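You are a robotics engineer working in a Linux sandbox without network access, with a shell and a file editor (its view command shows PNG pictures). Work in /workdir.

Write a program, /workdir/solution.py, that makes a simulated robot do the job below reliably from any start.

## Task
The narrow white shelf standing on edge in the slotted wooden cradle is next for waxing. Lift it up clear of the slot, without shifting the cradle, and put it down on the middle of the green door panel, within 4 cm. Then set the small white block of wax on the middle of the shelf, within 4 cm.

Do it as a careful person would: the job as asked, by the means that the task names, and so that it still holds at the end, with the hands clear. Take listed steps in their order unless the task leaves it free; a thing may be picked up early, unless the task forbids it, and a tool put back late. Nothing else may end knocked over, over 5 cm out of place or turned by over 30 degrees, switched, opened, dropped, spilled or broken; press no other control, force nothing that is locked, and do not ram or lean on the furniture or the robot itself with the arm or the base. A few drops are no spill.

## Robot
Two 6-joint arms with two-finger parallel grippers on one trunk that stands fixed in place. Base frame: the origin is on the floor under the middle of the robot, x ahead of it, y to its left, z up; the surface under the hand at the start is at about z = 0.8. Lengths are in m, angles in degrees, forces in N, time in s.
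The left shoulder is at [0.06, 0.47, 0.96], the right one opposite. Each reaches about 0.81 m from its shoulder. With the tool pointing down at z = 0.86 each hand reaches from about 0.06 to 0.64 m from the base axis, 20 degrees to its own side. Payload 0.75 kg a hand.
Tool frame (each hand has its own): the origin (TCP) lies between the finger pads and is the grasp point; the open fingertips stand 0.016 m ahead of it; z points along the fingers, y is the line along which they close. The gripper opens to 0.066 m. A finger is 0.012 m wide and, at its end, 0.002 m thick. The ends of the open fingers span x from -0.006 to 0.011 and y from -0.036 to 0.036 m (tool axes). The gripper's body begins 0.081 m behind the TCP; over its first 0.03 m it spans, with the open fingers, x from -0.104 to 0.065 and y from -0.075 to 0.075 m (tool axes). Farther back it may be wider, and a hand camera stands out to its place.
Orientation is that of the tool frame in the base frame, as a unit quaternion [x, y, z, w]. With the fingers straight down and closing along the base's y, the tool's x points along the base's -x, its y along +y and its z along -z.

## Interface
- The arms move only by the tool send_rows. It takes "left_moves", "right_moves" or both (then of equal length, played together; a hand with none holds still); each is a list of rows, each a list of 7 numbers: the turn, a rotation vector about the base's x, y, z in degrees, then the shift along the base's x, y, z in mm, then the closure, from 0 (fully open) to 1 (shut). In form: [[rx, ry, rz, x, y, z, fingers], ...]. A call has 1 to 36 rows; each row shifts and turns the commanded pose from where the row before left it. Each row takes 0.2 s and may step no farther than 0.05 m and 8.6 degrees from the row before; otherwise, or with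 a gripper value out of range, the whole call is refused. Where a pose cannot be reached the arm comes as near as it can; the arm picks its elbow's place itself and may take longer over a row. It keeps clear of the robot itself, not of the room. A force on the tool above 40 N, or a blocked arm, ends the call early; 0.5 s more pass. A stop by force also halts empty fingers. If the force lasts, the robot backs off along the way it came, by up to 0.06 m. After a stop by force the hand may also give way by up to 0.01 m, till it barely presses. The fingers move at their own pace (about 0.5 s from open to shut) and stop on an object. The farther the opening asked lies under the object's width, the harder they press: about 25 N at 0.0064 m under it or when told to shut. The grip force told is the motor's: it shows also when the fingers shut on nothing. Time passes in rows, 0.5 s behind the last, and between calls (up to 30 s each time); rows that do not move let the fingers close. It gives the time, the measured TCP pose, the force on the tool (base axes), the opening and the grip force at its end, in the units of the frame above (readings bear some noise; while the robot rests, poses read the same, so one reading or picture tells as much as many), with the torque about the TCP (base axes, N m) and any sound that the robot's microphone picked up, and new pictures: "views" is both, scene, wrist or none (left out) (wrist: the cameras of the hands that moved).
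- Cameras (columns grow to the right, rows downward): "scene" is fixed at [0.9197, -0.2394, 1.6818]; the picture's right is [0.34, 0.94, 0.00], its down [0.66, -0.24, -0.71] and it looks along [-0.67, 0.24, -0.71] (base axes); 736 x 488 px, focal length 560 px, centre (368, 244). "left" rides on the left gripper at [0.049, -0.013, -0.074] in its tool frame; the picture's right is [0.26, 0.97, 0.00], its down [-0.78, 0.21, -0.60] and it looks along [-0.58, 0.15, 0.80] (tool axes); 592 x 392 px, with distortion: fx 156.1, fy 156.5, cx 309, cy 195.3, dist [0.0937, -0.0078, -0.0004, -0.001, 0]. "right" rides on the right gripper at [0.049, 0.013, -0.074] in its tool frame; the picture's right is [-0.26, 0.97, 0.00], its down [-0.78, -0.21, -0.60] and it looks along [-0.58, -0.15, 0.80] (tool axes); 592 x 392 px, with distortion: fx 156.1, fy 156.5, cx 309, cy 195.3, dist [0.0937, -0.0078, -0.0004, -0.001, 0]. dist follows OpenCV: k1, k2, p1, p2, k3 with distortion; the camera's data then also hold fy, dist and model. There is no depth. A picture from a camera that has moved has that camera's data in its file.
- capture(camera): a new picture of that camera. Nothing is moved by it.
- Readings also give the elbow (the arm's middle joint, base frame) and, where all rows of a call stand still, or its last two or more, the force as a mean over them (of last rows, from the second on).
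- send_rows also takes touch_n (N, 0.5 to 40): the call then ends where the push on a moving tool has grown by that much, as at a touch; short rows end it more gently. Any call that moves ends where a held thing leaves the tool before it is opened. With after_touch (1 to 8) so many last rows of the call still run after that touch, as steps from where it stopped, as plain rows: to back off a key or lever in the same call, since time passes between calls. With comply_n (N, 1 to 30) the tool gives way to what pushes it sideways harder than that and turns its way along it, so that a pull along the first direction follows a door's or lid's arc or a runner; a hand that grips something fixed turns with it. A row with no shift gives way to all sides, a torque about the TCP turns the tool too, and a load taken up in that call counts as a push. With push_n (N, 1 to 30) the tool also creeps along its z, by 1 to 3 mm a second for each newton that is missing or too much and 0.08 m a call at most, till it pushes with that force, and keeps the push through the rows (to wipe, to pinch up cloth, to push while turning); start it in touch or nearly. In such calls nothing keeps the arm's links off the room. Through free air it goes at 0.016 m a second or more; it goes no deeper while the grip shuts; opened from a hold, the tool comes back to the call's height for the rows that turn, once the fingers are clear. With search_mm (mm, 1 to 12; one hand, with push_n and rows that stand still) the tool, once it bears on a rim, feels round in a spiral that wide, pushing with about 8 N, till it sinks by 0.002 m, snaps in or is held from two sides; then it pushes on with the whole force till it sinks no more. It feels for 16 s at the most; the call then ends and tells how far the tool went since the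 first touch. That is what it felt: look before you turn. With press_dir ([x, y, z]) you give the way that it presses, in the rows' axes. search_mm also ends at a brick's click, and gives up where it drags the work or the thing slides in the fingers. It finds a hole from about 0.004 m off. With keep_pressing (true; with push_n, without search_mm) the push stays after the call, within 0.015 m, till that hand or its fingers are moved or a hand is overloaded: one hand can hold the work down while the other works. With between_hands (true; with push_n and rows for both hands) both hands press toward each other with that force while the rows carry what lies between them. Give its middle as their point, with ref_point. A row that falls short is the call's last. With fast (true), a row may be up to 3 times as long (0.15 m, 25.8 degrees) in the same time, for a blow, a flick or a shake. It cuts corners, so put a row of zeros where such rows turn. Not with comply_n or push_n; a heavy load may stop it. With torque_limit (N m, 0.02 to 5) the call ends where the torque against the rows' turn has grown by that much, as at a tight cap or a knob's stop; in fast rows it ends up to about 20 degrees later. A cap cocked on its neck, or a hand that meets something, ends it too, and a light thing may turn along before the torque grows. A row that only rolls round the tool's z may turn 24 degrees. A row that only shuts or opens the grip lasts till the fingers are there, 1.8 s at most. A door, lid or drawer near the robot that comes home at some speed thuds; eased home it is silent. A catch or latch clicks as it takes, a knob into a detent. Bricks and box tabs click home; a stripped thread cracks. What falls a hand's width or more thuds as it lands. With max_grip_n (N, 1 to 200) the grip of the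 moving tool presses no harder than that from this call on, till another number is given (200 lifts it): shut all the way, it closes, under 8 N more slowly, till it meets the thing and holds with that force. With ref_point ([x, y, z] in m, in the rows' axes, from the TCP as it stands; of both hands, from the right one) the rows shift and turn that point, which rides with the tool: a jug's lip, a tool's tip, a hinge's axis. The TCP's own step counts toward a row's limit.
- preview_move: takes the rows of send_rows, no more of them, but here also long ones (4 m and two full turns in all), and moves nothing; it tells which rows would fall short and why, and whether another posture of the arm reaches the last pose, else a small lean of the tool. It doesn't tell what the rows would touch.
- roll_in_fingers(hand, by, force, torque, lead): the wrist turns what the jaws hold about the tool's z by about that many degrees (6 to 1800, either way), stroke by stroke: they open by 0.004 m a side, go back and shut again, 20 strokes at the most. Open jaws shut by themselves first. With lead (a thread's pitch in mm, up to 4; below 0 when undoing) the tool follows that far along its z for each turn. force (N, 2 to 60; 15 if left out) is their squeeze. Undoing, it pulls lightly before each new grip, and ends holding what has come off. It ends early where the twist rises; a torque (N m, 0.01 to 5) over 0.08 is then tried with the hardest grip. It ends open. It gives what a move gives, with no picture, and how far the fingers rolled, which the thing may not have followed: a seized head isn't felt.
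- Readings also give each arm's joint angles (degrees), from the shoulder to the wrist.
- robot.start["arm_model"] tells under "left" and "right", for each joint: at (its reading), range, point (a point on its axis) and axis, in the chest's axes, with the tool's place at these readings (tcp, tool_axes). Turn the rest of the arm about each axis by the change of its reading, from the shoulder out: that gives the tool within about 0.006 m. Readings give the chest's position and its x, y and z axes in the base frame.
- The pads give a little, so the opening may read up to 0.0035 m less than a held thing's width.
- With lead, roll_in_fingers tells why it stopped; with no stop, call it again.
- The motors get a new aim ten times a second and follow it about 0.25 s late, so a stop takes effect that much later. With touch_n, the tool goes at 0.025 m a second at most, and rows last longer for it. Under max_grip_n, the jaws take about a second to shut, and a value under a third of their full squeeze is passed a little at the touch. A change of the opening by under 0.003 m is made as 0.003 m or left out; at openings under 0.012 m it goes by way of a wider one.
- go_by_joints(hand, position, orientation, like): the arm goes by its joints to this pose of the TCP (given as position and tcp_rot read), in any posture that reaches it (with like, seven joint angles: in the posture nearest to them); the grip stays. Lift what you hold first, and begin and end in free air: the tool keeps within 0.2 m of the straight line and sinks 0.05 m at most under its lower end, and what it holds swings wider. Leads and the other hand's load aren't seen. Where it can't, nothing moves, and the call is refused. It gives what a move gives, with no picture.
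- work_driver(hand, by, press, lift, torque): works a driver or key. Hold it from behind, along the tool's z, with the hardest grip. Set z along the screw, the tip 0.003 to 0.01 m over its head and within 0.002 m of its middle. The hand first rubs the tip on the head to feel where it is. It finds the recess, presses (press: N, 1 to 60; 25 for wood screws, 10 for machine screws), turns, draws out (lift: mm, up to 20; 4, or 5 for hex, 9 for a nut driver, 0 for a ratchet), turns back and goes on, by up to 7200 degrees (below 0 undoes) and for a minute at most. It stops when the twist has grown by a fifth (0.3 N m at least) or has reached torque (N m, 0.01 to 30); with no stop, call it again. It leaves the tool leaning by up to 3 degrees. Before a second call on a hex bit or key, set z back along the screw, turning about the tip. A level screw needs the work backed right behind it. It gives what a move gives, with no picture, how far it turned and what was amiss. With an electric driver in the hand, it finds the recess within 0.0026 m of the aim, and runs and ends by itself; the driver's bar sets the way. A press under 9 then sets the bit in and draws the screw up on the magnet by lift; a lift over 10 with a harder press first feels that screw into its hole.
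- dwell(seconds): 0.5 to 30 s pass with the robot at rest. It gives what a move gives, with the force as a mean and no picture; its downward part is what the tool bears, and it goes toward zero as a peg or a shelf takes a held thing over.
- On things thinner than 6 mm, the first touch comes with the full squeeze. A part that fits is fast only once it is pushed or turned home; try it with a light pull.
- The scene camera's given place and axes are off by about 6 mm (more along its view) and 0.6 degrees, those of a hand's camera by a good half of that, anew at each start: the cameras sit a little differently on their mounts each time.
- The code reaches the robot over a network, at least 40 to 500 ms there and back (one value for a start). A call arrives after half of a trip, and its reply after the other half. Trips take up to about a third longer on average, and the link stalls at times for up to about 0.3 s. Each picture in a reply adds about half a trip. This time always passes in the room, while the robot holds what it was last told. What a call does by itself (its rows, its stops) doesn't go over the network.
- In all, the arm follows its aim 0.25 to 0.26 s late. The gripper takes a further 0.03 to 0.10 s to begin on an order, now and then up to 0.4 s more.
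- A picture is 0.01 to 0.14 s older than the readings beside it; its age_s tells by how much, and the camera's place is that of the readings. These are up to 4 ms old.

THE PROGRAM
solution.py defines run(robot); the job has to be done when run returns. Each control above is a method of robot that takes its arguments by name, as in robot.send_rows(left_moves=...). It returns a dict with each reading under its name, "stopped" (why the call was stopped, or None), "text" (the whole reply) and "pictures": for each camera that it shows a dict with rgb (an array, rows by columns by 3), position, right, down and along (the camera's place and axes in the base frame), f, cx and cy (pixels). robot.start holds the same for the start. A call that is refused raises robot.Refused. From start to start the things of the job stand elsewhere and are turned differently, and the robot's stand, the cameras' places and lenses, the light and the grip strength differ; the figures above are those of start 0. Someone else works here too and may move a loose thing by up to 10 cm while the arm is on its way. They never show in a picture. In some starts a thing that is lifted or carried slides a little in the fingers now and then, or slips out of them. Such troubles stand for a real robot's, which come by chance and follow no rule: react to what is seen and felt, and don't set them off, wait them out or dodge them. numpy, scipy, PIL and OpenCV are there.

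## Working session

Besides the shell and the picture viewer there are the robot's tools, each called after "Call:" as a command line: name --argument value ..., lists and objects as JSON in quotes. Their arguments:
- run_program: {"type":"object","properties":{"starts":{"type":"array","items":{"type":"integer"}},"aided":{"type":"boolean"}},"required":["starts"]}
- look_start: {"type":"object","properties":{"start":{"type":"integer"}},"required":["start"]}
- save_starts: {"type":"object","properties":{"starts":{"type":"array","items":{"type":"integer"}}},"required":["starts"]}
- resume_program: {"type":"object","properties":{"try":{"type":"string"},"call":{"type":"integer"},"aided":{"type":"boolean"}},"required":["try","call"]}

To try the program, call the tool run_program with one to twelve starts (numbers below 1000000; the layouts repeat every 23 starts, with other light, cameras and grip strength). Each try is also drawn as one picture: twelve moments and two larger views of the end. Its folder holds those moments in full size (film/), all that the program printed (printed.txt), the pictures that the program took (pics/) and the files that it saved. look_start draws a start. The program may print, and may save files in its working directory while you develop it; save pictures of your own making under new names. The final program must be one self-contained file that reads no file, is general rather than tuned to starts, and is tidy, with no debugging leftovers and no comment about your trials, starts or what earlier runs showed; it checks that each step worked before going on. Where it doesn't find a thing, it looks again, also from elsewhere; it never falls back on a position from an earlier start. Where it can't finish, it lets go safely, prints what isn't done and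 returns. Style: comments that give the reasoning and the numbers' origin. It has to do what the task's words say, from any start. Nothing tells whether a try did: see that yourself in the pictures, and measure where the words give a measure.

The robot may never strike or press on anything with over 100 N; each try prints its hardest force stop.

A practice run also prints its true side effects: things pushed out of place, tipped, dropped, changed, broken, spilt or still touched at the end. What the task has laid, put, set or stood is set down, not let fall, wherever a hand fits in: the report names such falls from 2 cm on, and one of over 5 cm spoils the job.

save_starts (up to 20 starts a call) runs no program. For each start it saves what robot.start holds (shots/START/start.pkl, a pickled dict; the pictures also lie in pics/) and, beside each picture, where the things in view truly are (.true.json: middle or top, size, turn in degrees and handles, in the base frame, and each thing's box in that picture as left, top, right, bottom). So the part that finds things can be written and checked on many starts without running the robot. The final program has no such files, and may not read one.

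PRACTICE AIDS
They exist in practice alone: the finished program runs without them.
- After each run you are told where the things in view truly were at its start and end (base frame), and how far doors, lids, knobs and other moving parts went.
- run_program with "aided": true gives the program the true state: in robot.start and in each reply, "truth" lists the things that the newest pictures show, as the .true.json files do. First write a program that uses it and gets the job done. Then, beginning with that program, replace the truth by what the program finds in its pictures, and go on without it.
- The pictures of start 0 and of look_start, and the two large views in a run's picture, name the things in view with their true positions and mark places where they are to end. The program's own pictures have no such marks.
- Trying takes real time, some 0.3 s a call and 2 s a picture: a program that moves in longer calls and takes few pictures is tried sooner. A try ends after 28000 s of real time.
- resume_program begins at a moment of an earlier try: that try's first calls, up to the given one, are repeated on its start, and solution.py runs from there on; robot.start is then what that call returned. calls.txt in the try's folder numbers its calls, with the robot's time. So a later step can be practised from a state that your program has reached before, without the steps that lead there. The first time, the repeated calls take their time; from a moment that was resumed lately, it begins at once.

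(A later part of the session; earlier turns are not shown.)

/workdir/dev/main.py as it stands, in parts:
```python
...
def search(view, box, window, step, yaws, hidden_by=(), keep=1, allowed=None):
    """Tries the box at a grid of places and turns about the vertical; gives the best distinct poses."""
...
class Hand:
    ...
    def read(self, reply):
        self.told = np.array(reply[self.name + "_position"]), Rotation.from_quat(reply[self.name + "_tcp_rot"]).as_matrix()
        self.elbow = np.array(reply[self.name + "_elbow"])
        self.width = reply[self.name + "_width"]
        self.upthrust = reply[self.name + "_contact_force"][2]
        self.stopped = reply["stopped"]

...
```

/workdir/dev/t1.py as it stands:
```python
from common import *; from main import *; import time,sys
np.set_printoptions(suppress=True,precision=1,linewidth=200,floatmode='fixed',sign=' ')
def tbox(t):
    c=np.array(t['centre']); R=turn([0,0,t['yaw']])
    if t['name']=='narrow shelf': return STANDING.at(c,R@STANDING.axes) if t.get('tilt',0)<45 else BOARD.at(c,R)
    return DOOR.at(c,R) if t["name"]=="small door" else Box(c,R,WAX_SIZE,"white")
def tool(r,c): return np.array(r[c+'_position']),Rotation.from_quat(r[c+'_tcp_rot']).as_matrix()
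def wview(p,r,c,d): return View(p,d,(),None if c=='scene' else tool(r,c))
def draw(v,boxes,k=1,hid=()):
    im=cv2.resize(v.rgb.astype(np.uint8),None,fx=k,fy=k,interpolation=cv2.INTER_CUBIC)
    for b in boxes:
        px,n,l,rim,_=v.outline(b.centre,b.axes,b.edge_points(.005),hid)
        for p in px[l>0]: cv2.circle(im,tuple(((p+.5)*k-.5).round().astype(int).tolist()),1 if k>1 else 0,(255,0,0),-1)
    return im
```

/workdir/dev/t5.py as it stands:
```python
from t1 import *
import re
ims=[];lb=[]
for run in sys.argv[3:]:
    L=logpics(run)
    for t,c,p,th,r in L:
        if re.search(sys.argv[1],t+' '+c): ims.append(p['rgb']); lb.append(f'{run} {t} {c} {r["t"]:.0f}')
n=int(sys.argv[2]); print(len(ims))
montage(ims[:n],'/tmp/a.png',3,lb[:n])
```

Call:
run_program --starts '[0,4,5,6,7,9,10,12,14,15,18,22]' --aided true

```text
start 0: the program ran to its end; ended at 124 s after 89 calls; force stops 0; side effects: none; picture: runs/009_start0/film.png
truly, at the start (base frame, m): narrow shelf middle [0.48, 0.311, 0.878], turned -90.0 degrees; small door middle [0.345, -0.039, 0.808], turned -90.0 degrees; wax block middle [0.278, 0.306, 0.812], turned 39.0 degrees; slice of bread middle [0.34, -0.479, 0.807]; slice of bread middle [0.35, -0.619, 0.807]; edging cradle middle [0.48, 0.311, 0.83], turned -90.0 degrees; sandwich press plate middle [0.673, -0.65, 0.893], turned to -0.0 degrees (shut 0.0, open 100.0); sandwich press middle [0.696, -0.65, 0.834], turned -90.0 degrees; pot of worktop oil middle [0.65, 0.341, 0.833], turned -90.0 degrees; side plate middle [0.36, -0.83, 0.81], turned -180.0 degrees; paint pot middle [0.68, 0.47, 0.833], turned -90.0 degrees
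truly, at the end (base frame, m): narrow shelf middle [0.34, -0.041, 0.824], turned -90.0 degrees; small door middle [0.345, -0.039, 0.808], turned -90.0 degrees; wax block middle [0.342, -0.039, 0.844], turned -59.0 degrees; slice of bread middle [0.34, -0.479, 0.807]; pencilled batten middle [0.56, -0.119, 0.809], turned -180.0 degrees; edging cradle middle [0.477, 0.311, 0.83], turned -90.0 degrees; slice of bread middle [0.35, -0.619, 0.807]
truly, parts that move: sandwich press plate turns from 0 (shut) to 100 (open) degrees: -0 at the start, -0 to -0 on the way, -0 at the end

start 4: the program ran to its end; ended at 148 s after 91 calls; force stops 0; side effects: none; picture: runs/009_start4/film.png
truly, at the start (base frame, m): narrow shelf middle [0.478, 0.22, 0.878], turned -90.0 degrees; small door middle [0.343, -0.13, 0.808], turned -90.0 degrees; wax block middle [0.343, 0.192, 0.812], turned 33.0 degrees; edging cradle middle [0.478, 0.22, 0.83], turned -90.0 degrees; pot of worktop oil middle [0.648, 0.25, 0.833], turned -90.0 degrees; pencilled batten middle [0.558, -0.21, 0.809], turned -180.0 degrees
truly, at the end (base frame, m): narrow shelf middle [0.337, -0.13, 0.824], turned -91.0 degrees; small door middle [0.343, -0.13, 0.808], turned -90.0 degrees; wax block middle [0.336, -0.144, 0.844], turned -69.0 degrees; slice of bread middle [0.39, -0.479, 0.807]; pencilled batten middle [0.558, -0.21, 0.809], turned -180.0 degrees; slice of bread middle [0.4, -0.619, 0.807]; edging cradle middle [0.478, 0.22, 0.83], turned -90.0 degrees

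start 5: the program ran to its end; ended at 206 s after 119 calls; force stops 0; side effects: none; picture: runs/009_start5/film.png
truly, at the start (base frame, m): narrow shelf middle [0.48, 0.132, 0.878], turned -90.0 degrees; small door middle [0.345, -0.218, 0.808], turned -90.0 degrees; wax block middle [0.334, 0.085, 0.812], turned -15.0 degrees; edging cradle middle [0.48, 0.132, 0.83], turned -90.0 degrees; pot of worktop oil middle [0.65, 0.162, 0.833], turned -90.0 degrees; pencilled batten middle [0.56, -0.298, 0.809], turned -180.0 degrees
truly, at the end (base frame, m): narrow shelf middle [0.346, -0.217, 0.824], turned -110.0 degrees; small door middle [0.343, -0.217, 0.808], turned -90.0 degrees; wax block middle [0.351, -0.209, 0.844], turned -49.0 degrees; slice of bread middle [0.34, -0.529, 0.807]; pencilled batten middle [0.56, -0.298, 0.809], turned -180.0 degrees; slice of bread middle [0.35, -0.669, 0.807]; sandwich press plate middle [0.673, -0.7, 0.893], turned to -0.0 degrees (shut 0.0, open 100.0)
truly, parts that move: sandwich press plate turns from 0 (shut) to 100 (open) degrees: -0 at the start, -0 to -0 on the way, -0 at the end

start 6: the program ran to its end; ended at 304 s after 148 calls; force stops 0; side effects: none; picture: runs/009_start6/film.png
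truly, at the start (base frame, m): narrow shelf middle [0.48, 0.251, 0.878], turned -90.0 degrees; small door middle [0.316, -0.121, 0.808], turned 95.0 degrees; wax block middle [0.426, 0.094, 0.812], turned 122.0 degrees; edging cradle middle [0.48, 0.251, 0.83], turned -90.0 degrees; pencilled batten middle [0.56, -0.179, 0.809], turned 180.0 degrees
truly, at the end (base frame, m): narrow shelf middle [0.315, -0.125, 0.824], turned -84.0 degrees; small door middle [0.316, -0.121, 0.808], turned 95.0 degrees; wax block middle [0.313, -0.123, 0.844], turned 22.0 degrees; slice of bread middle [0.34, -0.479, 0.807]; pencilled batten middle [0.56, -0.179, 0.809], turned 180.0 degrees; slice of bread middle [0.349, -0.619, 0.807]; edging cradle middle [0.483, 0.251, 0.83], turned -90.0 degrees
truly, parts that move: sandwich press plate turns from 0 (shut) to 100 (open) degrees: -0 at the start, -0 to -0 on the way, -0 at the end

start 7: the program ran to its end; ended at 130 s after 91 calls; force stops 0; side effects: none; picture: runs/009_start7/film.png
truly, at the start (base frame, m): narrow shelf middle [0.48, 0.235, 0.878], turned -90.0 degrees; small door middle [0.345, -0.115, 0.808], turned -90.0 degrees; wax block middle [0.366, 0.104, 0.812], turned 92.0 degrees; edging cradle middle [0.48, 0.235, 0.83], turned -90.0 degrees; pot of worktop oil middle [0.65, 0.265, 0.833], turned -90.0 degrees; paint pot middle [0.68, 0.42, 0.833], turned -90.0 degrees; pencilled batten middle [0.56, -0.195, 0.809], turned 180.0 degrees
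truly, at the end (base frame, m): narrow shelf middle [0.343, -0.117, 0.824], turned -91.0 degrees; small door middle [0.345, -0.115, 0.808], turned -90.0 degrees; wax block middle [0.35, -0.114, 0.844], turned 51.0 degrees; slice of bread middle [0.34, -0.529, 0.807]; pencilled batten middle [0.56, -0.195, 0.809], turned 180.0 degrees; edging cradle middle [0.48, 0.235, 0.83], turned -90.0 degrees; slice of bread middle [0.349, -0.669, 0.807]

start 9: the program ran to its end; ended at 146 s after 88 calls; force stops 0; side effects: none; picture: runs/009_start9/film.png
truly, at the start (base frame, m): narrow shelf middle [0.48, 0.23, 0.878], turned -90.0 degrees; small door middle [0.352, -0.03, 0.808], turned -1.0 degrees; wax block middle [0.359, 0.215, 0.812], turned 19.0 degrees; edging cradle middle [0.48, 0.23, 0.83], turned -90.0 degrees; pencilled batten middle [0.56, -0.2, 0.809], turned 180.0 degrees
truly, at the end (base frame, m): narrow shelf middle [0.353, -0.023, 0.824], turned -10.0 degrees; small door middle [0.352, -0.03, 0.808], turned -1.0 degrees; wax block middle [0.353, -0.031, 0.844], turned -61.0 degrees; pencilled batten middle [0.56, -0.2, 0.809], turned 180.0 degrees; slice of bread middle [0.34, -0.529, 0.807]; edging cradle middle [0.48, 0.231, 0.83], turned -90.0 degrees

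start 10: the program ran to its end; ended at 156 s after 105 calls; force stops 0; side effects: none; picture: runs/009_start10/film.png
truly, at the start (base frame, m): narrow shelf middle [0.48, 0.261, 0.878], turned -90.0 degrees; small door middle [0.345, -0.089, 0.808], turned -90.0 degrees; wax block middle [0.37, 0.143, 0.812], turned -160.0 degrees; edging cradle middle [0.48, 0.261, 0.83], turned -90.0 degrees; pencilled batten middle [0.56, -0.169, 0.809], turned -180.0 degrees
truly, at the end (base frame, m): narrow shelf middle [0.336, -0.088, 0.824], turned -91.0 degrees; small door middle [0.345, -0.089, 0.808], turned -90.0 degrees; wax block middle [0.334, -0.096, 0.844], turned 117.0 degrees; pencilled batten middle [0.56, -0.169, 0.809], turned -180.0 degrees; slice of bread middle [0.34, -0.529, 0.807]; edging cradle middle [0.48, 0.261, 0.83], turned -90.0 degrees

start 12: the program ran to its end; ended at 136 s after 88 calls; force stops 0; side effects: none; picture: runs/009_start12/film.png
truly, at the start (base frame, m): narrow shelf middle [0.489, 0.22, 0.878], turned -90.0 degrees; small door middle [0.424, -0.037, 0.808], turned 175.0 degrees; wax block middle [0.36, 0.117, 0.812], turned -97.0 degrees; edging cradle middle [0.489, 0.22, 0.83], turned -90.0 degrees; pencilled batten middle [0.569, -0.21, 0.809], turned -180.0 degrees; pot of worktop oil middle [0.659, 0.25, 0.833], turned -90.0 degrees
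truly, at the end (base frame, m): narrow shelf middle [0.426, -0.032, 0.824], turned -5.0 degrees; small door middle [0.424, -0.037, 0.808], turned 175.0 degrees; wax block middle [0.431, -0.022, 0.844], turned -54.0 degrees; pencilled batten middle [0.569, -0.21, 0.809], turned -180.0 degrees; slice of bread middle [0.39, -0.479, 0.807]; edging cradle middle [0.492, 0.22, 0.83], turned -90.0 degrees; tin of wax middle [0.819, -0.135, 0.862], turned -87.0 degrees

start 14: the program ran to its end; ended at 126 s after 90 calls; force stops 0; side effects: none; picture: runs/009_start14/film.png
truly, at the start (base frame, m): narrow shelf middle [0.44, 0.12, 0.878], turned -90.0 degrees; small door middle [0.305, -0.23, 0.808], turned -90.0 degrees; wax block middle [0.295, 0.05, 0.812], turned -111.0 degrees; edging cradle middle [0.44, 0.12, 0.83], turned -90.0 degrees; pot of worktop oil middle [0.61, 0.15, 0.833], turned -90.0 degrees; pencilled batten middle [0.52, -0.31, 0.809], turned 180.0 degrees; paint pot middle [0.68, 0.37, 0.833], turned -90.0 degrees
truly, at the end (base frame, m): narrow shelf middle [0.301, -0.228, 0.824], turned -115.0 degrees; small door middle [0.305, -0.23, 0.808], turned -90.0 degrees; wax block middle [0.302, -0.225, 0.844], turned -134.0 degrees; slice of bread middle [0.34, -0.579, 0.807]; pencilled batten middle [0.52, -0.31, 0.809], turned 180.0 degrees; slice of bread middle [0.349, -0.719, 0.807]

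start 15: the program ran to its end; ended at 142 s after 88 calls; force stops 0; side effects: none; picture: runs/009_start15/film.png
truly, at the start (base frame, m): narrow shelf middle [0.48, 0.187, 0.878], turned -90.0 degrees; small door middle [0.345, -0.163, 0.808], turned -90.0 degrees; wax block middle [0.322, 0.141, 0.812], turned 171.0 degrees; edging cradle middle [0.48, 0.187, 0.83], turned -90.0 degrees; pot of worktop oil middle [0.65, 0.217, 0.833], turned -90.0 degrees; paint pot middle [0.68, 0.37, 0.833], turned -90.0 degrees; pencilled batten middle [0.56, -0.243, 0.809], turned -180.0 degrees
truly, at the end (base frame, m): narrow shelf middle [0.338, -0.164, 0.824], turned -91.0 degrees; small door middle [0.345, -0.163, 0.808], turned -90.0 degrees; wax block middle [0.331, -0.178, 0.844], turned 113.0 degrees; slice of bread middle [0.34, -0.579, 0.807]; pencilled batten middle [0.56, -0.243, 0.809], turned -180.0 degrees; edging cradle middle [0.48, 0.187, 0.83], turned -90.0 degrees

start 18: the program ran to its end; ended at 198 s after 100 calls; force stops 0; side effects: none; picture: runs/009_start18/film.png
truly, at the start (base frame, m): narrow shelf middle [0.48, 0.18, 0.878], turned -90.0 degrees; small door middle [0.345, -0.17, 0.808], turned -90.0 degrees; wax block middle [0.372, 0.184, 0.812], turned -49.0 degrees; edging cradle middle [0.48, 0.18, 0.83], turned -90.0 degrees; pot of worktop oil middle [0.65, 0.21, 0.833], turned -90.0 degrees; paint pot middle [0.68, 0.37, 0.833], turned -90.0 degrees; pencilled batten middle [0.56, -0.25, 0.809], turned 180.0 degrees
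truly, at the end (base frame, m): narrow shelf middle [0.338, -0.168, 0.824], turned -90.0 degrees; small door middle [0.345, -0.17, 0.808], turned -90.0 degrees; wax block middle [0.332, -0.175, 0.844], turned -157.0 degrees; pencilled batten middle [0.56, -0.25, 0.809], turned 180.0 degrees; slice of bread middle [0.34, -0.579, 0.807]; edging cradle middle [0.481, 0.18, 0.83], turned -90.0 degrees

start 22: the program ran to its end; ended at 120 s after 87 calls; force stops 0; side effects: none; picture: runs/009_start22/film.png
truly, at the start (base frame, m): narrow shelf middle [0.48, 0.151, 0.878], turned -90.0 degrees; small door middle [0.324, -0.161, 0.808], turned 91.0 degrees; wax block middle [0.255, 0.087, 0.812], turned 46.0 degrees; edging cradle middle [0.48, 0.151, 0.83], turned -90.0 degrees; pencilled batten middle [0.56, -0.279, 0.809], turned -180.0 degrees; pot of worktop oil middle [0.65, 0.181, 0.833], turned -90.0 degrees
truly, at the end (base frame, m): narrow shelf middle [0.314, -0.161, 0.824], turned -90.0 degrees; small door middle [0.324, -0.161, 0.808], turned 91.0 degrees; wax block middle [0.322, -0.153, 0.844], turned 52.0 degrees; slice of bread middle [0.34, -0.579, 0.807]; pencilled batten middle [0.56, -0.279, 0.809], turned -180.0 degrees; slice of bread middle [0.35, -0.719, 0.807]
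```

```bash
cd /workdir; cat > dev/summ.py <<'E'
import sys,re,glob,os,pickle,numpy as np
for run in sys.argv[1:]:
    L=open(run+'/my.txt').read().split('\n'); o=[]
    for l in L:
        t=re.sub(r'<[^>]*>','',l).split()
        if not t: continue
        f=lambda x:'%.2f'%float(x.strip('(),'))
        if t[0]=='door': o.append('D'+f(t[1]))
        elif t[0]=='watch': o.append('W'+f(t[1])+'/'+f(t[2]))
        elif t[0]=='shelf': o.append('S'+f(t[-1]))
        elif t[:2]==['wrist','shelf']: o.append('s'+f(t[-1]))
        elif t[:2]==['near','shelf']: o.append('n'+f(t[2]))
        elif t[0]=='held': o.append('H'+f(t[1])+'/'+f(t[2])+'/y'+t[4])
        elif t[0]=='flat': o.append('F'+f(t[-1]))
        elif t[0]=='measured': o.append('M%.0f/'%(float(t[1])*1000)+f(t[2]))
        elif t[0]=='wax': o.append('X'+t[1][0]+'/'.join(f(x) for x in re.findall(r'\((-?[\d.e-]+),',l)))
        elif t[:2]==['wrist','wax']: o.append('w'+f(t[-1]))
        elif t[0]=='plan': o.append('['+t[1][0]+t[3]+']')
        elif t[0]=='!!': o.append('STOP')
        elif t[0]=='draw': o.append('DRAW')
        elif t[0]=='Traceback': o.append('EXC')
    fz=max((float(m.group(1)),l.split()[0]+l.split()[1]) for l in L for m in [re.search(r'F\[.*, (.*)\]',l)] if m)
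    print(os.path.basename(run),' '.join(o),'Fz',fz,open(run+'/printed.txt').read().strip())
E
python3 dev/summ.py runs/009*
```

```text
009_start0 D0.93 W0.91/0.92 S0.52 s0.75 n0.82 n0.77 H0.88/0.88/y42.8 H0.87/0.79/y42.4 F0.89 M6/0.77 Xp0.00/-0.08/-0.08 Xw0.77/0.54/0.31 [l10] w0.84 w0.82 w0.80 F0.89 M6/0.77 Xp0.51/0.31/0.27 Fz (8.3, '#59take_wax') 
009_start10 D0.81 W0.88/0.94 S0.57 s0.61 n0.85 n0.67 H0.89/0.87/y33.8 H0.89/0.75/y34.3 F0.87 M9/0.81 Xp0.00/-0.08/-0.08 Xw0.83/0.58/0.29 [l20] w0.61 w0.71 w0.10 F0.88 M9/0.82 Xp0.00/-0.08/-0.08 Xw0.84/0.60/0.30 [l20] w0.59 w0.66 w0.58 F0.88 M9/0.81 Xp0.59/0.39/0.29 Fz (9.6, '#82take_wax') 
009_start12 D0.89 W0.92/0.90 S0.64 s0.62 n0.89 n0.54 H0.89/0.90/y46.0 H0.87/0.82/y45.0 F0.88 M7/0.80 Xp0.00/-0.08/-0.08 Xw0.79/0.39/0.38 [l20] w0.58 w0.63 w0.63 F0.87 M7/0.80 Xp0.54/0.32/0.34 Fz (11.6, '#78set_down_wax') 
009_start14 D0.67 W0.91/0.93 S0.62 s0.67 n0.86 n0.70 H0.79/0.87/y52.5 H0.90/0.78/y57.1 F0.89 M5/0.79 Xp0.00/-0.08/-0.08 Xw0.81/0.48/0.50 [r5] w0.75 w0.77 w0.72 W0.76/0.76 F0.90 M5/0.80 Xp0.46/0.37/0.32 Fz (15.2, '#81set_down_wax') 
009_start15 D0.86 W0.88/0.92 S0.46 s0.67 n0.82 n0.39 H0.67/0.87/y20.0 H0.75/0.79/y22.4 F0.84 M8/0.72 Xp0.00/-0.08/-0.08 Xw0.82/0.39/0.45 [l40] w0.78 w0.74 w0.65 F0.84 M8/0.71 Xp0.58/0.31/0.25 Fz (7.5, '#86rest') 
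009_start18 D0.88 W0.92/0.93 S0.46 s0.58 n0.83 n0.49 H0.85/0.91/y31.1 H0.85/0.74/y31.2 F0.73 M6/0.71 Xp0.00/-0.08/-0.08 Xw0.81/0.43/0.49 [l40] w0.57 w0.32 F0.73 M6/0.70 Xp0.00/-0.08/-0.08 Xw0.81/0.43/0.50 [l40] w0.57 w0.47 w0.42 F0.72 M7/0.70 Xp0.45/0.21/0.13 Fz (8.0, '#98rest') 
009_start22 D0.93 W0.94/0.91 S0.48 s0.58 n0.88 n0.54 H0.91/0.91/y37.2 H0.86/0.77/y38.1 F0.84 M10/0.81 Xp0.00/-0.08/-0.08 Xw0.79/0.52/0.34 [r10] w0.78 w0.77 w0.72 W0.76/0.82 F0.86 M10/0.80 Xp0.53/0.37/0.24 Fz (12.7, '#77set_down_wax') 
009_start4 D0.80 W0.83/0.94 S0.49 s0.54 n0.86 n0.43 H0.85/0.82/y18.5 H0.77/0.67/y19.5 F0.83 M5/0.73 Xp0.00/-0.08/-0.08 Xw0.76/0.38/0.32 [l30] w0.76 w0.72 w0.46 F0.85 M6/0.74 Xp0.67/0.39/0.33 Fz (14.3, '#81set_down_wax') 
009_start5 D0.83 W0.94/0.94 S0.56 s0.65 n0.77 n0.62 H0.83/0.94/y35.7 H0.82/0.88/y34.5 F0.82 M1/0.75 Xp0.00/-0.08/-0.08 Xw0.79/0.49/0.40 [r20] w0.65 w0.08 W0.71/0.78 F0.82 M1/0.77 Xp0.00/-0.08/-0.08 Xw0.76/0.43/0.31 [r0] w0.62 w0.76 w0.75 W0.71/0.77 F0.84 M1/0.77 Xp0.51/0.31/0.16 Fz (13.3, '#53lower_shelf') 
009_start6 D0.69 W0.50/0.93 S0.50 s0.70 n0.89 n0.49 H0.66/0.71/y29.1 H0.75/0.69/y34.0 F0.78 M6/0.72 Xp0.05/-0.02/-0.04 Xw0.50/0.28/0.23 [r0] w0.13 W0.38/0.87 F0.79 M6/0.73 Xp0.05/-0.02/-0.03 Xw0.41/0.28/0.26 Xw0.25/0.21/0.17 Xp0.00/-0.08/-0.08 Xw0.13/0.28/0.28 Xw0.19/0.13/0.08 Xp0.00/-0.08/-0.08 Xw0.45/0.23/0.21 [l25] w0.13 W0.36/0.87 F0.78 M6/0.73 Xp0.06/-0.02/-0.02 Xw0.48/0.30/0.31 [r0] w0.13 W0.36/0.87 F0.78 M6/0.73 Xp0.07/-0.02/-0.03 Xw0.42/0.28/0.30 Xw0.31/0.21/0.16 Xp0.00/-0.08/-0.08 Xw0.11/0.28/0.27 Xw0.00/-0.08/-0.08 Xp0.00/-0.08/-0.08 Xw0.43/0.19/0.24 Xw0.00/-0.08/-0.08 Xp0.08/-0.03/-0.04 Xw0.44/0.32/0.28 Xw0.23/0.09/0.13 Xp0.00/-0.08/-0.08 Xw0.71/0.47/0.48 [l25] w0.71 w0.72 w0.69 W0.38/0.86 F0.79 M5/0.73 Xp0.58/0.42/0.36 Fz (12.6, '#136set_down_wax')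 
009_start7 D0.88 W0.88/0.92 S0.56 s0.67 n0.79 n0.39 H0.77/0.90/y36.8 H0.70/0.80/y36.8 F0.87 M3/0.88 Xp0.00/-0.08/-0.08 Xw0.77/0.49/0.37 [r30] w0.69 w0.72 w0.72 W0.84/0.87 F0.90 M3/0.88 Xp0.44/0.35/0.31 Fz (14.6, '#81set_down_wax') 
009_start9 D0.94 W0.94/0.92 S0.53 s0.59 n0.78 n0.79 H0.89/0.87/y36.9 H0.91/0.88/y40.7 F0.90 M7/0.85 Xp0.00/-0.08/-0.08 Xw0.83/0.57/0.43 [l5] w0.82 w0.84 w0.82 F0.90 M8/0.84 Xp0.53/0.34/0.28 Fz (16.2, '#78set_down_wax') 
```

```bash
cd /workdir; grep -v '#[0-9]* \(lift\|take_shelf\|rest\|back_off\|watch\|lower\)' runs/009_start6/my.txt | cut -c1-190; cd dev; python3 t5.py 'measure_shelf|take_wax|locate|watch' 12 009_start6
```

```text
door <0.311 -0.105 0.808 y95.3 t0.0,0.0> 0.6851
      T2 shelf[0.48, 0.251, 0.878, -90.0, 0] door[0.316, -0.121, 0.808, 95.0, 0] wax[0.426, 0.094, 0.812, 122.0, 0] cradle[0.48, 0.251, 0.83, -90.0, 0]
track <0.311 -0.105 0.808 y95.3 t0.0,0.0> 0.6977 <0.313 -0.124 0.808 y95.3 t0.0,0.0> 0.5057
watch <0.314 -0.120 0.808 y95.2 t0.0,0.0> (0.5038, 0.928) [-0.2 2.4 0.7 0.1 -0.2 -0.0] [0.0 -0.8 0.7 2.5 0.5 2.3]
shelf <0.478 0.266 0.878 y89.9 t0.0,90.0> 0.4963
track <0.478 0.266 0.878 y89.9 t0.0,90.0> 0.36 <0.497 0.243 0.878 y89.6 t0.0,90.0> 0.4402
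wrist shelf <0.488 0.246 0.878 y90.8 t0.0,90.0> 0.6969
near shelf <0.484 0.250 0.878 y89.9 t0.0,90.0> 0.8939 0.002084 [0.0 0.0 1.0 2.0 0.3 -0.8]
near shelf <0.484 0.250 0.878 y89.9 t0.0,90.0> 0.4855 0.002003 [-0.0 0.0 0.9 1.9 0.2 -0.9]
at shelf 0.0005473
lift 0.003216
        #29 carry_shelf left t59 p[0.2789, -0.1185, 0.957] w0.0156 F[-2.0, 21.0, -3.2]
      T30 shelf[0.305, -0.117, 0.943, -86.0, 58] cradle[0.483, 0.251, 0.83, -90.0, 0]
track <0.314 -0.120 0.808 y95.2 t0.0,0.0> 0.7055 <0.314 -0.120 0.808 y95.1 t0.0,0.0> 0.7043
held <0.314 -0.120 0.808 y95.2 t0.0,0.0> <0.301 -0.113 0.938 y93.3 t1.6,28.2> 0.66 0.7055 [-3.8 29.1 6.4] [4.9 0.8 0.4]
lower 0.001471
      T38 shelf[0.315, -0.125, 0.881, -84.0, 51]
      T39 shelf[0.315, -0.126, 0.881, -84.0, 51]
track <0.314 -0.120 0.808 y95.2 t0.0,0.0> 0.6876 <0.314 -0.120 0.808 y95.0 t0.0,0.0> 0.6891
held <0.314 -0.120 0.808 y95.2 t0.0,0.0> <0.312 -0.120 0.873 y95.4 t0.5,36.8> 0.746 0.6876 [-5.6 34.0 7.7] [3.2 1.0 -0.1]
lower 0.000448
      T52 shelf[0.316, -0.126, 0.824, -84.0, 90]
flat <0.313 -0.126 0.824 y95.7 t0.0,0.0> 0.7826
track <0.314 -0.120 0.808 y95.2 t0.0,0.0> 0.7199 <0.314 -0.121 0.808 y94.8 t0.0,0.0> 0.7178
measured <0.314 -0.120 0.808 y95.2 t0.0,0.0> <0.313 -0.126 0.824 y95.7 t0.0,0.0> 0.006158 0.7199
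wax plain ((0.05162, <0.284 -0.081 0.844 y7.8 t0.0,0.0>), (-0.01829, <0.286 -0.089 0.851 y6.9 t0.0,0.0>), (-0.03936, <0.279 -0.114 0.856 y98.5 t0.0,0.0>))
wax white ((0.5014, <0.216 -0.307 0.812 y90.4 t0.0,0.0>), (0.2834, <0.260 0.017 0.819 y4.5 t0.0,0.0>), (0.2291, <0.218 -0.312 0.824 y90.6 t0.0,0.0>))
plan right 360.4 0 True
        #54 take_wax right t113 p[0.2162, -0.3063, 0.9325] w0.0660 F[9.3, 7.8, 2.8]
wrist wax 0.11 <0.213 -0.279 0.812 y88.7 t0.0,0.0> 0.132
track <0.313 -0.126 0.824 y95.7 t0.0,0.0> 0.4584 <0.312 -0.126 0.824 y95.7 t0.0,0.0> 0.4572
track <0.314 -0.120 0.808 y95.2 t0.0,0.0> 0.3821 <0.315 -0.171 0.808 y93.4 t0.0,0.0> 0.4047
watch <0.314 -0.120 0.808 y95.2 t0.0,0.0> (0.3821, 0.8663) [-0.2 2.4 0.7 0.1 -0.2 -0.0] [-0.1 -1.4 -1.8 2.8 0.4 2.3]
flat <0.313 -0.126 0.824 y95.9 t0.0,0.0> 0.788
measured <0.314 -0.120 0.808 y95.2 t0.0,0.0> <0.313 -0.126 0.824 y95.9 t0.0,0.0> 0.005885 0.7318
wax plain ((0.04965, <0.286 -0.093 0.844 y6.6 t0.0,0.0>), (-0.02283, <0.287 -0.091 0.851 y8.9 t0.0,0.0>), (-0.03254, <0.286 -0.112 0.856 y8.6 t0.0,0.0>))
wax white ((0.4123, <0.218 -0.314 0.812 y89.2 t0.0,0.0>), (0.2822, <0.217 -0.315 0.819 y86.9 t0.0,0.0>), (0.2558, <0.229 -0.330 0.824 y16.6 t0.0,0.0>))
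wax white ((0.254, <0.247 -0.269 0.828 y9.2 t0.0,0.0>), (0.212, <0.379 -0.041 0.835 y86.0 t0.0,0.0>), (0.1711, <0.226 -0.028 0.840 y103.5 t0.0,0.0>))
wax plain ((0, None), (-0.08, None), (-0.08, None))
wax white ((0.1261, <0.254 0.050 0.812 y30.9 t0.0,0.0>), (0.2777, <0.261 0.043 0.819 y4.2 t0.0,0.0>), (0.2771, <0.255 0.054 0.824 y3.4 t0.0,0.0>))
wax white ((0.1944, <0.214 0.020 0.828 y15.0 t0.0,0.0>), (0.1256, <0.217 0.025 0.835 y7.4 t0.0,0.0>), (0.08497, <0.214 0.026 0.840 y15.0 t0.0,0.0>))
        #67 locate left t145 p[0.3606, 0.249, 1.0995] w0.0655 F[-13.1, 9.3, -9.7]
wax plain ((0, None), (-0.08, None), (-0.08, None))
wax white ((0.4504, <0.215 0.483 0.812 y89.1 t0.0,0.0>), (0.2283, <0.213 0.469 0.819 y90.2 t0.0,0.0>), (0.2123, <0.214 0.479 0.824 y129.2 t0.0,0.0>))
plan left 359.1 25 True
        #70 take_wax left t152 p[0.1695, 0.4874, 0.9352] w0.0655 F[7.2, 2.4, 4.5]
        #71 take_wax left t153 p[0.169, 0.487, 0.9344] w0.0655 F[7.3, 2.8, 3.8]
        #72 take_wax left t154 p[0.1689, 0.4869, 0.9342] w0.0655 F[6.0, 2.7, 4.4]
        #73 take_wax left t156 p[0.1688, 0.4869, 0.9339] w0.0655 F[5.3, 3.8, 3.7]
wrist wax 0.11 <0.218 0.443 0.812 y91.4 t0.0,0.0> 0.1322
track <0.313 -0.126 0.824 y95.9 t0.0,0.0> 0.4386 <0.312 -0.126 0.824 y95.6 t0.0,0.0> 0.4366
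track <0.314 -0.120 0.808 y95.2 t0.0,0.0> 0.3648 <0.316 -0.159 0.808 y94.1 t0.0,0.0> 0.42
watch <0.314 -0.120 0.808 y95.2 t0.0,0.0> (0.3648, 0.8687) [-0.2 2.4 0.7 0.1 -0.2 -0.0] [0.0 -1.2 -1.7 2.7 0.5 2.4]
flat <0.313 -0.126 0.824 y95.9 t0.0,0.0> 0.7836
measured <0.314 -0.120 0.808 y95.2 t0.0,0.0> <0.313 -0.126 0.824 y95.9 t0.0,0.0> 0.00604 0.7316
wax plain ((0.05853, <0.284 -0.082 0.844 y6.2 t0.0,0.0>), (-0.01753, <0.286 -0.082 0.851 y5.9 t0.0,0.0>), (-0.02294, <0.285 -0.105 0.856 y6.1 t0.0,0.0>))
wax white ((0.4797, <0.217 -0.313 0.812 y89.9 t0.0,0.0>), (0.3035, <0.227 -0.331 0.819 y-2.2 t0.0,0.0>), (0.3129, <0.226 -0.332 0.824 y-2.2 t0.0,0.0>))
plan right 359.9 0 True
        #82 take_wax right t180 p[0.22, -0.3119, 0.9297] w0.0660 F[9.7, 9.2, 1.4]
wrist wax 0.11 <0.215 -0.288 0.812 y82.7 t0.0,0.0> 0.127
track <0.313 -0.126 0.824 y95.9 t0.0,0.0> 0.4392 <0.312 -0.126 0.824 y95.6 t0.0,0.0> 0.438
track <0.314 -0.120 0.808 y95.2 t0.0,0.0> 0.3639 <0.316 -0.158 0.808 y94.1 t0.0,0.0> 0.4215
watch <0.314 -0.120 0.808 y95.2 t0.0,0.0> (0.3639, 0.8699) [-0.2 2.4 0.7 0.1 -0.2 -0.0] [0.2 -1.5 -1.9 2.8 0.4 2.4]
flat <0.313 -0.126 0.824 y95.9 t0.0,0.0> 0.7843
measured <0.314 -0.120 0.808 y95.2 t0.0,0.0> <0.313 -0.126 0.824 y95.9 t0.0,0.0> 0.005904 0.7328
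wax plain ((0.06565, <0.285 -0.085 0.844 y7.1 t0.0,0.0>), (-0.01626, <0.288 -0.100 0.851 y8.4 t0.0,0.0>), (-0.03064, <0.280 -0.115 0.856 y96.9 t0.0,0.0>))
wax white ((0.4232, <0.218 -0.313 0.812 y89.4 t0.0,0.0>), (0.2789, <0.217 -0.314 0.819 y86.5 t0.0,0.0>), (0.2984, <0.226 -0.330 0.824 y162.9 t0.0,0.0>))
wax white ((0.3055, <0.400 -0.247 0.828 y97.9 t0.0,0.0>), (0.2072, <0.378 -0.039 0.835 y84.8 t0.0,0.0>), (0.1635, <0.226 -0.028 0.840 y102.2 t0.0,0.0>))
wax plain ((0, None), (-0.08, None), (-0.08, None))
wax white ((0.1065, <0.234 0.269 0.812 y113.2 t0.0,0.0>), (0.2767, <0.261 0.043 0.819 y4.0 t0.0,0.0>), (0.2725, <0.255 0.054 0.824 y3.4 t0.0,0.0>))
wax white ((0, None), (-0.08, None), (-0.08, None))
        #95 locate left t212 p[0.3608, 0.2554, 1.0967] w0.0655 F[-12.3, 8.7, -9.5]
wax plain ((0, None), (-0.08, None), (-0.08, None))
wax white ((0.4254, <0.215 0.485 0.812 y89.5 t0.0,0.0>), (0.1945, <0.221 0.100 0.819 y45.6 t0.0,0.0>), (0.2374, <0.234 0.044 0.824 y73.9 t0.0,0.0>))
wax white ((0, None), (-0.08, None), (-0.08, None))
        #98 locate right t220 p[0.2948, -0.1524, 1.1021] w0.0660 F[-12.2, -14.8, -12.3]
wax plain ((0.08188, <0.280 -0.082 0.844 y105.0 t0.0,0.0>), (-0.02941, <0.273 -0.104 0.851 y97.5 t0.0,0.0>), (-0.03729, <0.264 -0.021 0.856 y96.9 t0.0,0.0>))
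wax white ((0.4365, <0.209 0.220 0.812 y3.1 t0.0,0.0>), (0.3179, <0.211 0.206 0.819 y3.3 t0.0,0.0>), (0.281, <0.216 0.198 0.824 y2.7 t0.0,0.0>))
wax white ((0.2338, <0.398 -0.236 0.828 y36.6 t0.0,0.0>), (0.0868, <0.243 -0.253 0.835 y3.3 t0.0,0.0>), (0.1281, <0.391 -0.210 0.840 y136.7 t0.0,0.0>))
        #101 locate left t228 p[0.197, 0.1023, 1.1026] w0.0655 F[-5.8, 14.0, -10.3]
wax plain ((0, None), (-0.08, None), (-0.08, None))
wax white ((0.7115, <0.416 0.095 0.812 y122.6 t0.0,0.0>), (0.4678, <0.410 0.096 0.819 y119.6 t0.0,0.0>), (0.4773, <0.407 0.094 0.824 y120.8 t0.0,0.0>))
plan left 392.6 25 True
        #104 take_wax left t237 p[0.3766, 0.0774, 0.9188] w0.0655 F[-8.0, 16.6, -1.4]
wrist wax 0.11 <0.418 0.095 0.812 y123.4 t0.0,0.0> 0.7108
   fitted <0.419 0.095 0.812 y123.6 t0.0,0.0> 0.7246 [-0.0 -0.0 2.3 -0.4 0.2 -0.0]
        #106 take_wax left t240 p[0.3874, 0.0744, 0.9021] w0.0655 F[1.4, -2.3, 5.3]
        #107 take_wax left t241 p[0.397, 0.0793, 0.8797] w0.0655 F[1.3, -3.7, 4.8]
        #108 take_wax left t242 p[0.3976, 0.0805, 0.8758] w0.0655 F[0.5, -2.5, 4.7]
wrist wax 0.06 <0.420 0.095 0.812 y123.6 t0.0,0.0> 0.7169
   fitted <0.421 0.095 0.812 y124.6 t0.0,0.0> 0.7207 [-0.0 -0.0 3.7 -1.2 -0.1 0.6]
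        #110 take_wax left t245 p[0.4072, 0.088, 0.8538] w0.0655 F[1.3, -3.7, 5.3]
        #111 take_wax left t246 p[0.4098, 0.0918, 0.8447] w0.0655 F[-7.4, 10.9, 2.6]
        #112 take_wax left t247 p[0.412, 0.0881, 0.8467] w0.0655 F[-10.1, 15.5, 2.2]
wrist wax 0.03 <0.422 0.096 0.812 y125.2 t0.0,0.0> 0.6891
   fitted <0.423 0.096 0.812 y125.2 t0.0,0.0> 0.6619 [-0.0 -0.0 4.0 -0.9 -0.5 1.0]
        #114 take_wax left t250 p[0.4163, 0.089, 0.8385] w0.0655 F[-3.7, 3.9, 3.6]
        #115 take_wax left t251 p[0.4197, 0.0921, 0.8282] w0.0655 F[1.3, -3.1, 4.1]
        #116 take_wax left t252 p[0.4228, 0.0976, 0.8196] w0.0655 F[1.3, -4.2, 5.1]
at wax 0.001301
        #117 take_wax left t254 p[0.4231, 0.0977, 0.8193] w0.0489 F[2.1, -3.7, 7.3]
        #118 take_wax left t256 p[0.4226, 0.0998, 0.8196] w0.0489 F[-3.6, 3.6, -2.6]
        #119 take_wax left t257 p[0.4212, 0.0998, 0.8227] w0.0489 F[-3.9, 5.5, -5.2]
        #120 take_wax left t258 p[0.4223, 0.0976, 0.8268] w0.0489 F[9.4, -13.8, -5.0]
        #121 take_wax left t260 p[0.4248, 0.0967, 0.8393] w0.0489 F[12.6, -17.1, -7.1]
        #122 take_wax left t262 p[0.4246, 0.0966, 0.9252] w0.0489 F[0.0, -0.3, -7.6]
        #123 set_down_wax left t266 p[0.3164, -0.1255, 0.955] w0.0489 F[-11.9, 26.9, -5.9]
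        #124 set_down_wax left t267 p[0.3096, -0.1262, 0.9095] w0.0489 F[14.1, -32.4, 0.3]
        #125 set_down_wax left t268 p[0.3119, -0.1258, 0.9344] w0.0489 F[0.4, -0.5, -7.2]
        #126 set_down_wax left t270 p[0.3124, -0.1258, 0.9156] w0.0489 F[10.9, -29.5, 0.6]
        #127 set_down_wax left t272 p[0.3122, -0.1267, 0.901] w0.0489 F[7.5, -19.3, 1.8]
        #128 set_down_wax left t274 p[0.3127, -0.1258, 0.8914] w0.0489 F[-0.8, 2.5, 3.8]
        #129 set_down_wax left t275 p[0.3123, -0.1249, 0.8784] w0.0489 F[0.0, -3.3, 5.0]
set 0.00227 5
        #130 set_down_wax left t276 p[0.3136, -0.1247, 0.868] w0.0489 F[2.1, -3.3, 4.7]
        #131 set_down_wax left t278 p[0.3133, -0.1245, 0.8563] w0.0489 F[-1.8, 6.0, 3.1]
        #132 set_down_wax left t279 p[0.314, -0.1285, 0.8543] w0.0489 F[7.2, -14.3, 10.5]
        #133 set_down_wax left t280 p[0.314, -0.1286, 0.8542] w0.0489 F[-2.0, 5.0, 6.3]
        #134 set_down_wax left t281 p[0.3136, -0.1282, 0.854] w0.0489 F[10.0, -22.5, 9.5]
        #135 set_down_wax left t282 p[0.3131, -0.127, 0.8538] w0.0489 F[2.2, -4.7, 9.3]
        #136 set_down_wax left t283 p[0.313, -0.1267, 0.8538] w0.0489 F[3.9, -9.6, 12.6]
set 0.004626 12.6
      T147 shelf[0.315, -0.125, 0.824, -84.0, 90] wax[0.313, -0.123, 0.844, 22.0, 0]
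track <0.313 -0.126 0.824 y95.9 t0.0,0.0> 0.4505 <0.312 -0.125 0.824 y95.7 t0.0,0.0> 0.4613
track <0.314 -0.120 0.808 y95.2 t0.0,0.0> 0.3818 <0.315 -0.149 0.808 y93.9 t0.0,0.0> 0.455
watch <0.314 -0.120 0.808 y95.2 t0.0,0.0> (0.3818, 0.8574) [-0.2 2.4 0.7 0.1 -0.2 -0.0] [0.7 -1.3 -2.8 3.0 0.3 2.5]
flat <0.312 -0.124 0.824 y95.9 t0.0,0.0> 0.7876
measured <0.314 -0.120 0.808 y95.2 t0.0,0.0> <0.312 -0.124 0.824 y95.9 t0.0,0.0> 0.004749 0.7258
wax plain ((0.5846, <0.311 -0.124 0.844 y19.3 t0.0,0.0>), (0.4224, <0.318 -0.163 0.851 y7.4 t0.0,0.0>), (0.3636, <0.320 -0.171 0.856 y45.2 t0.0,0.0>))
24
```

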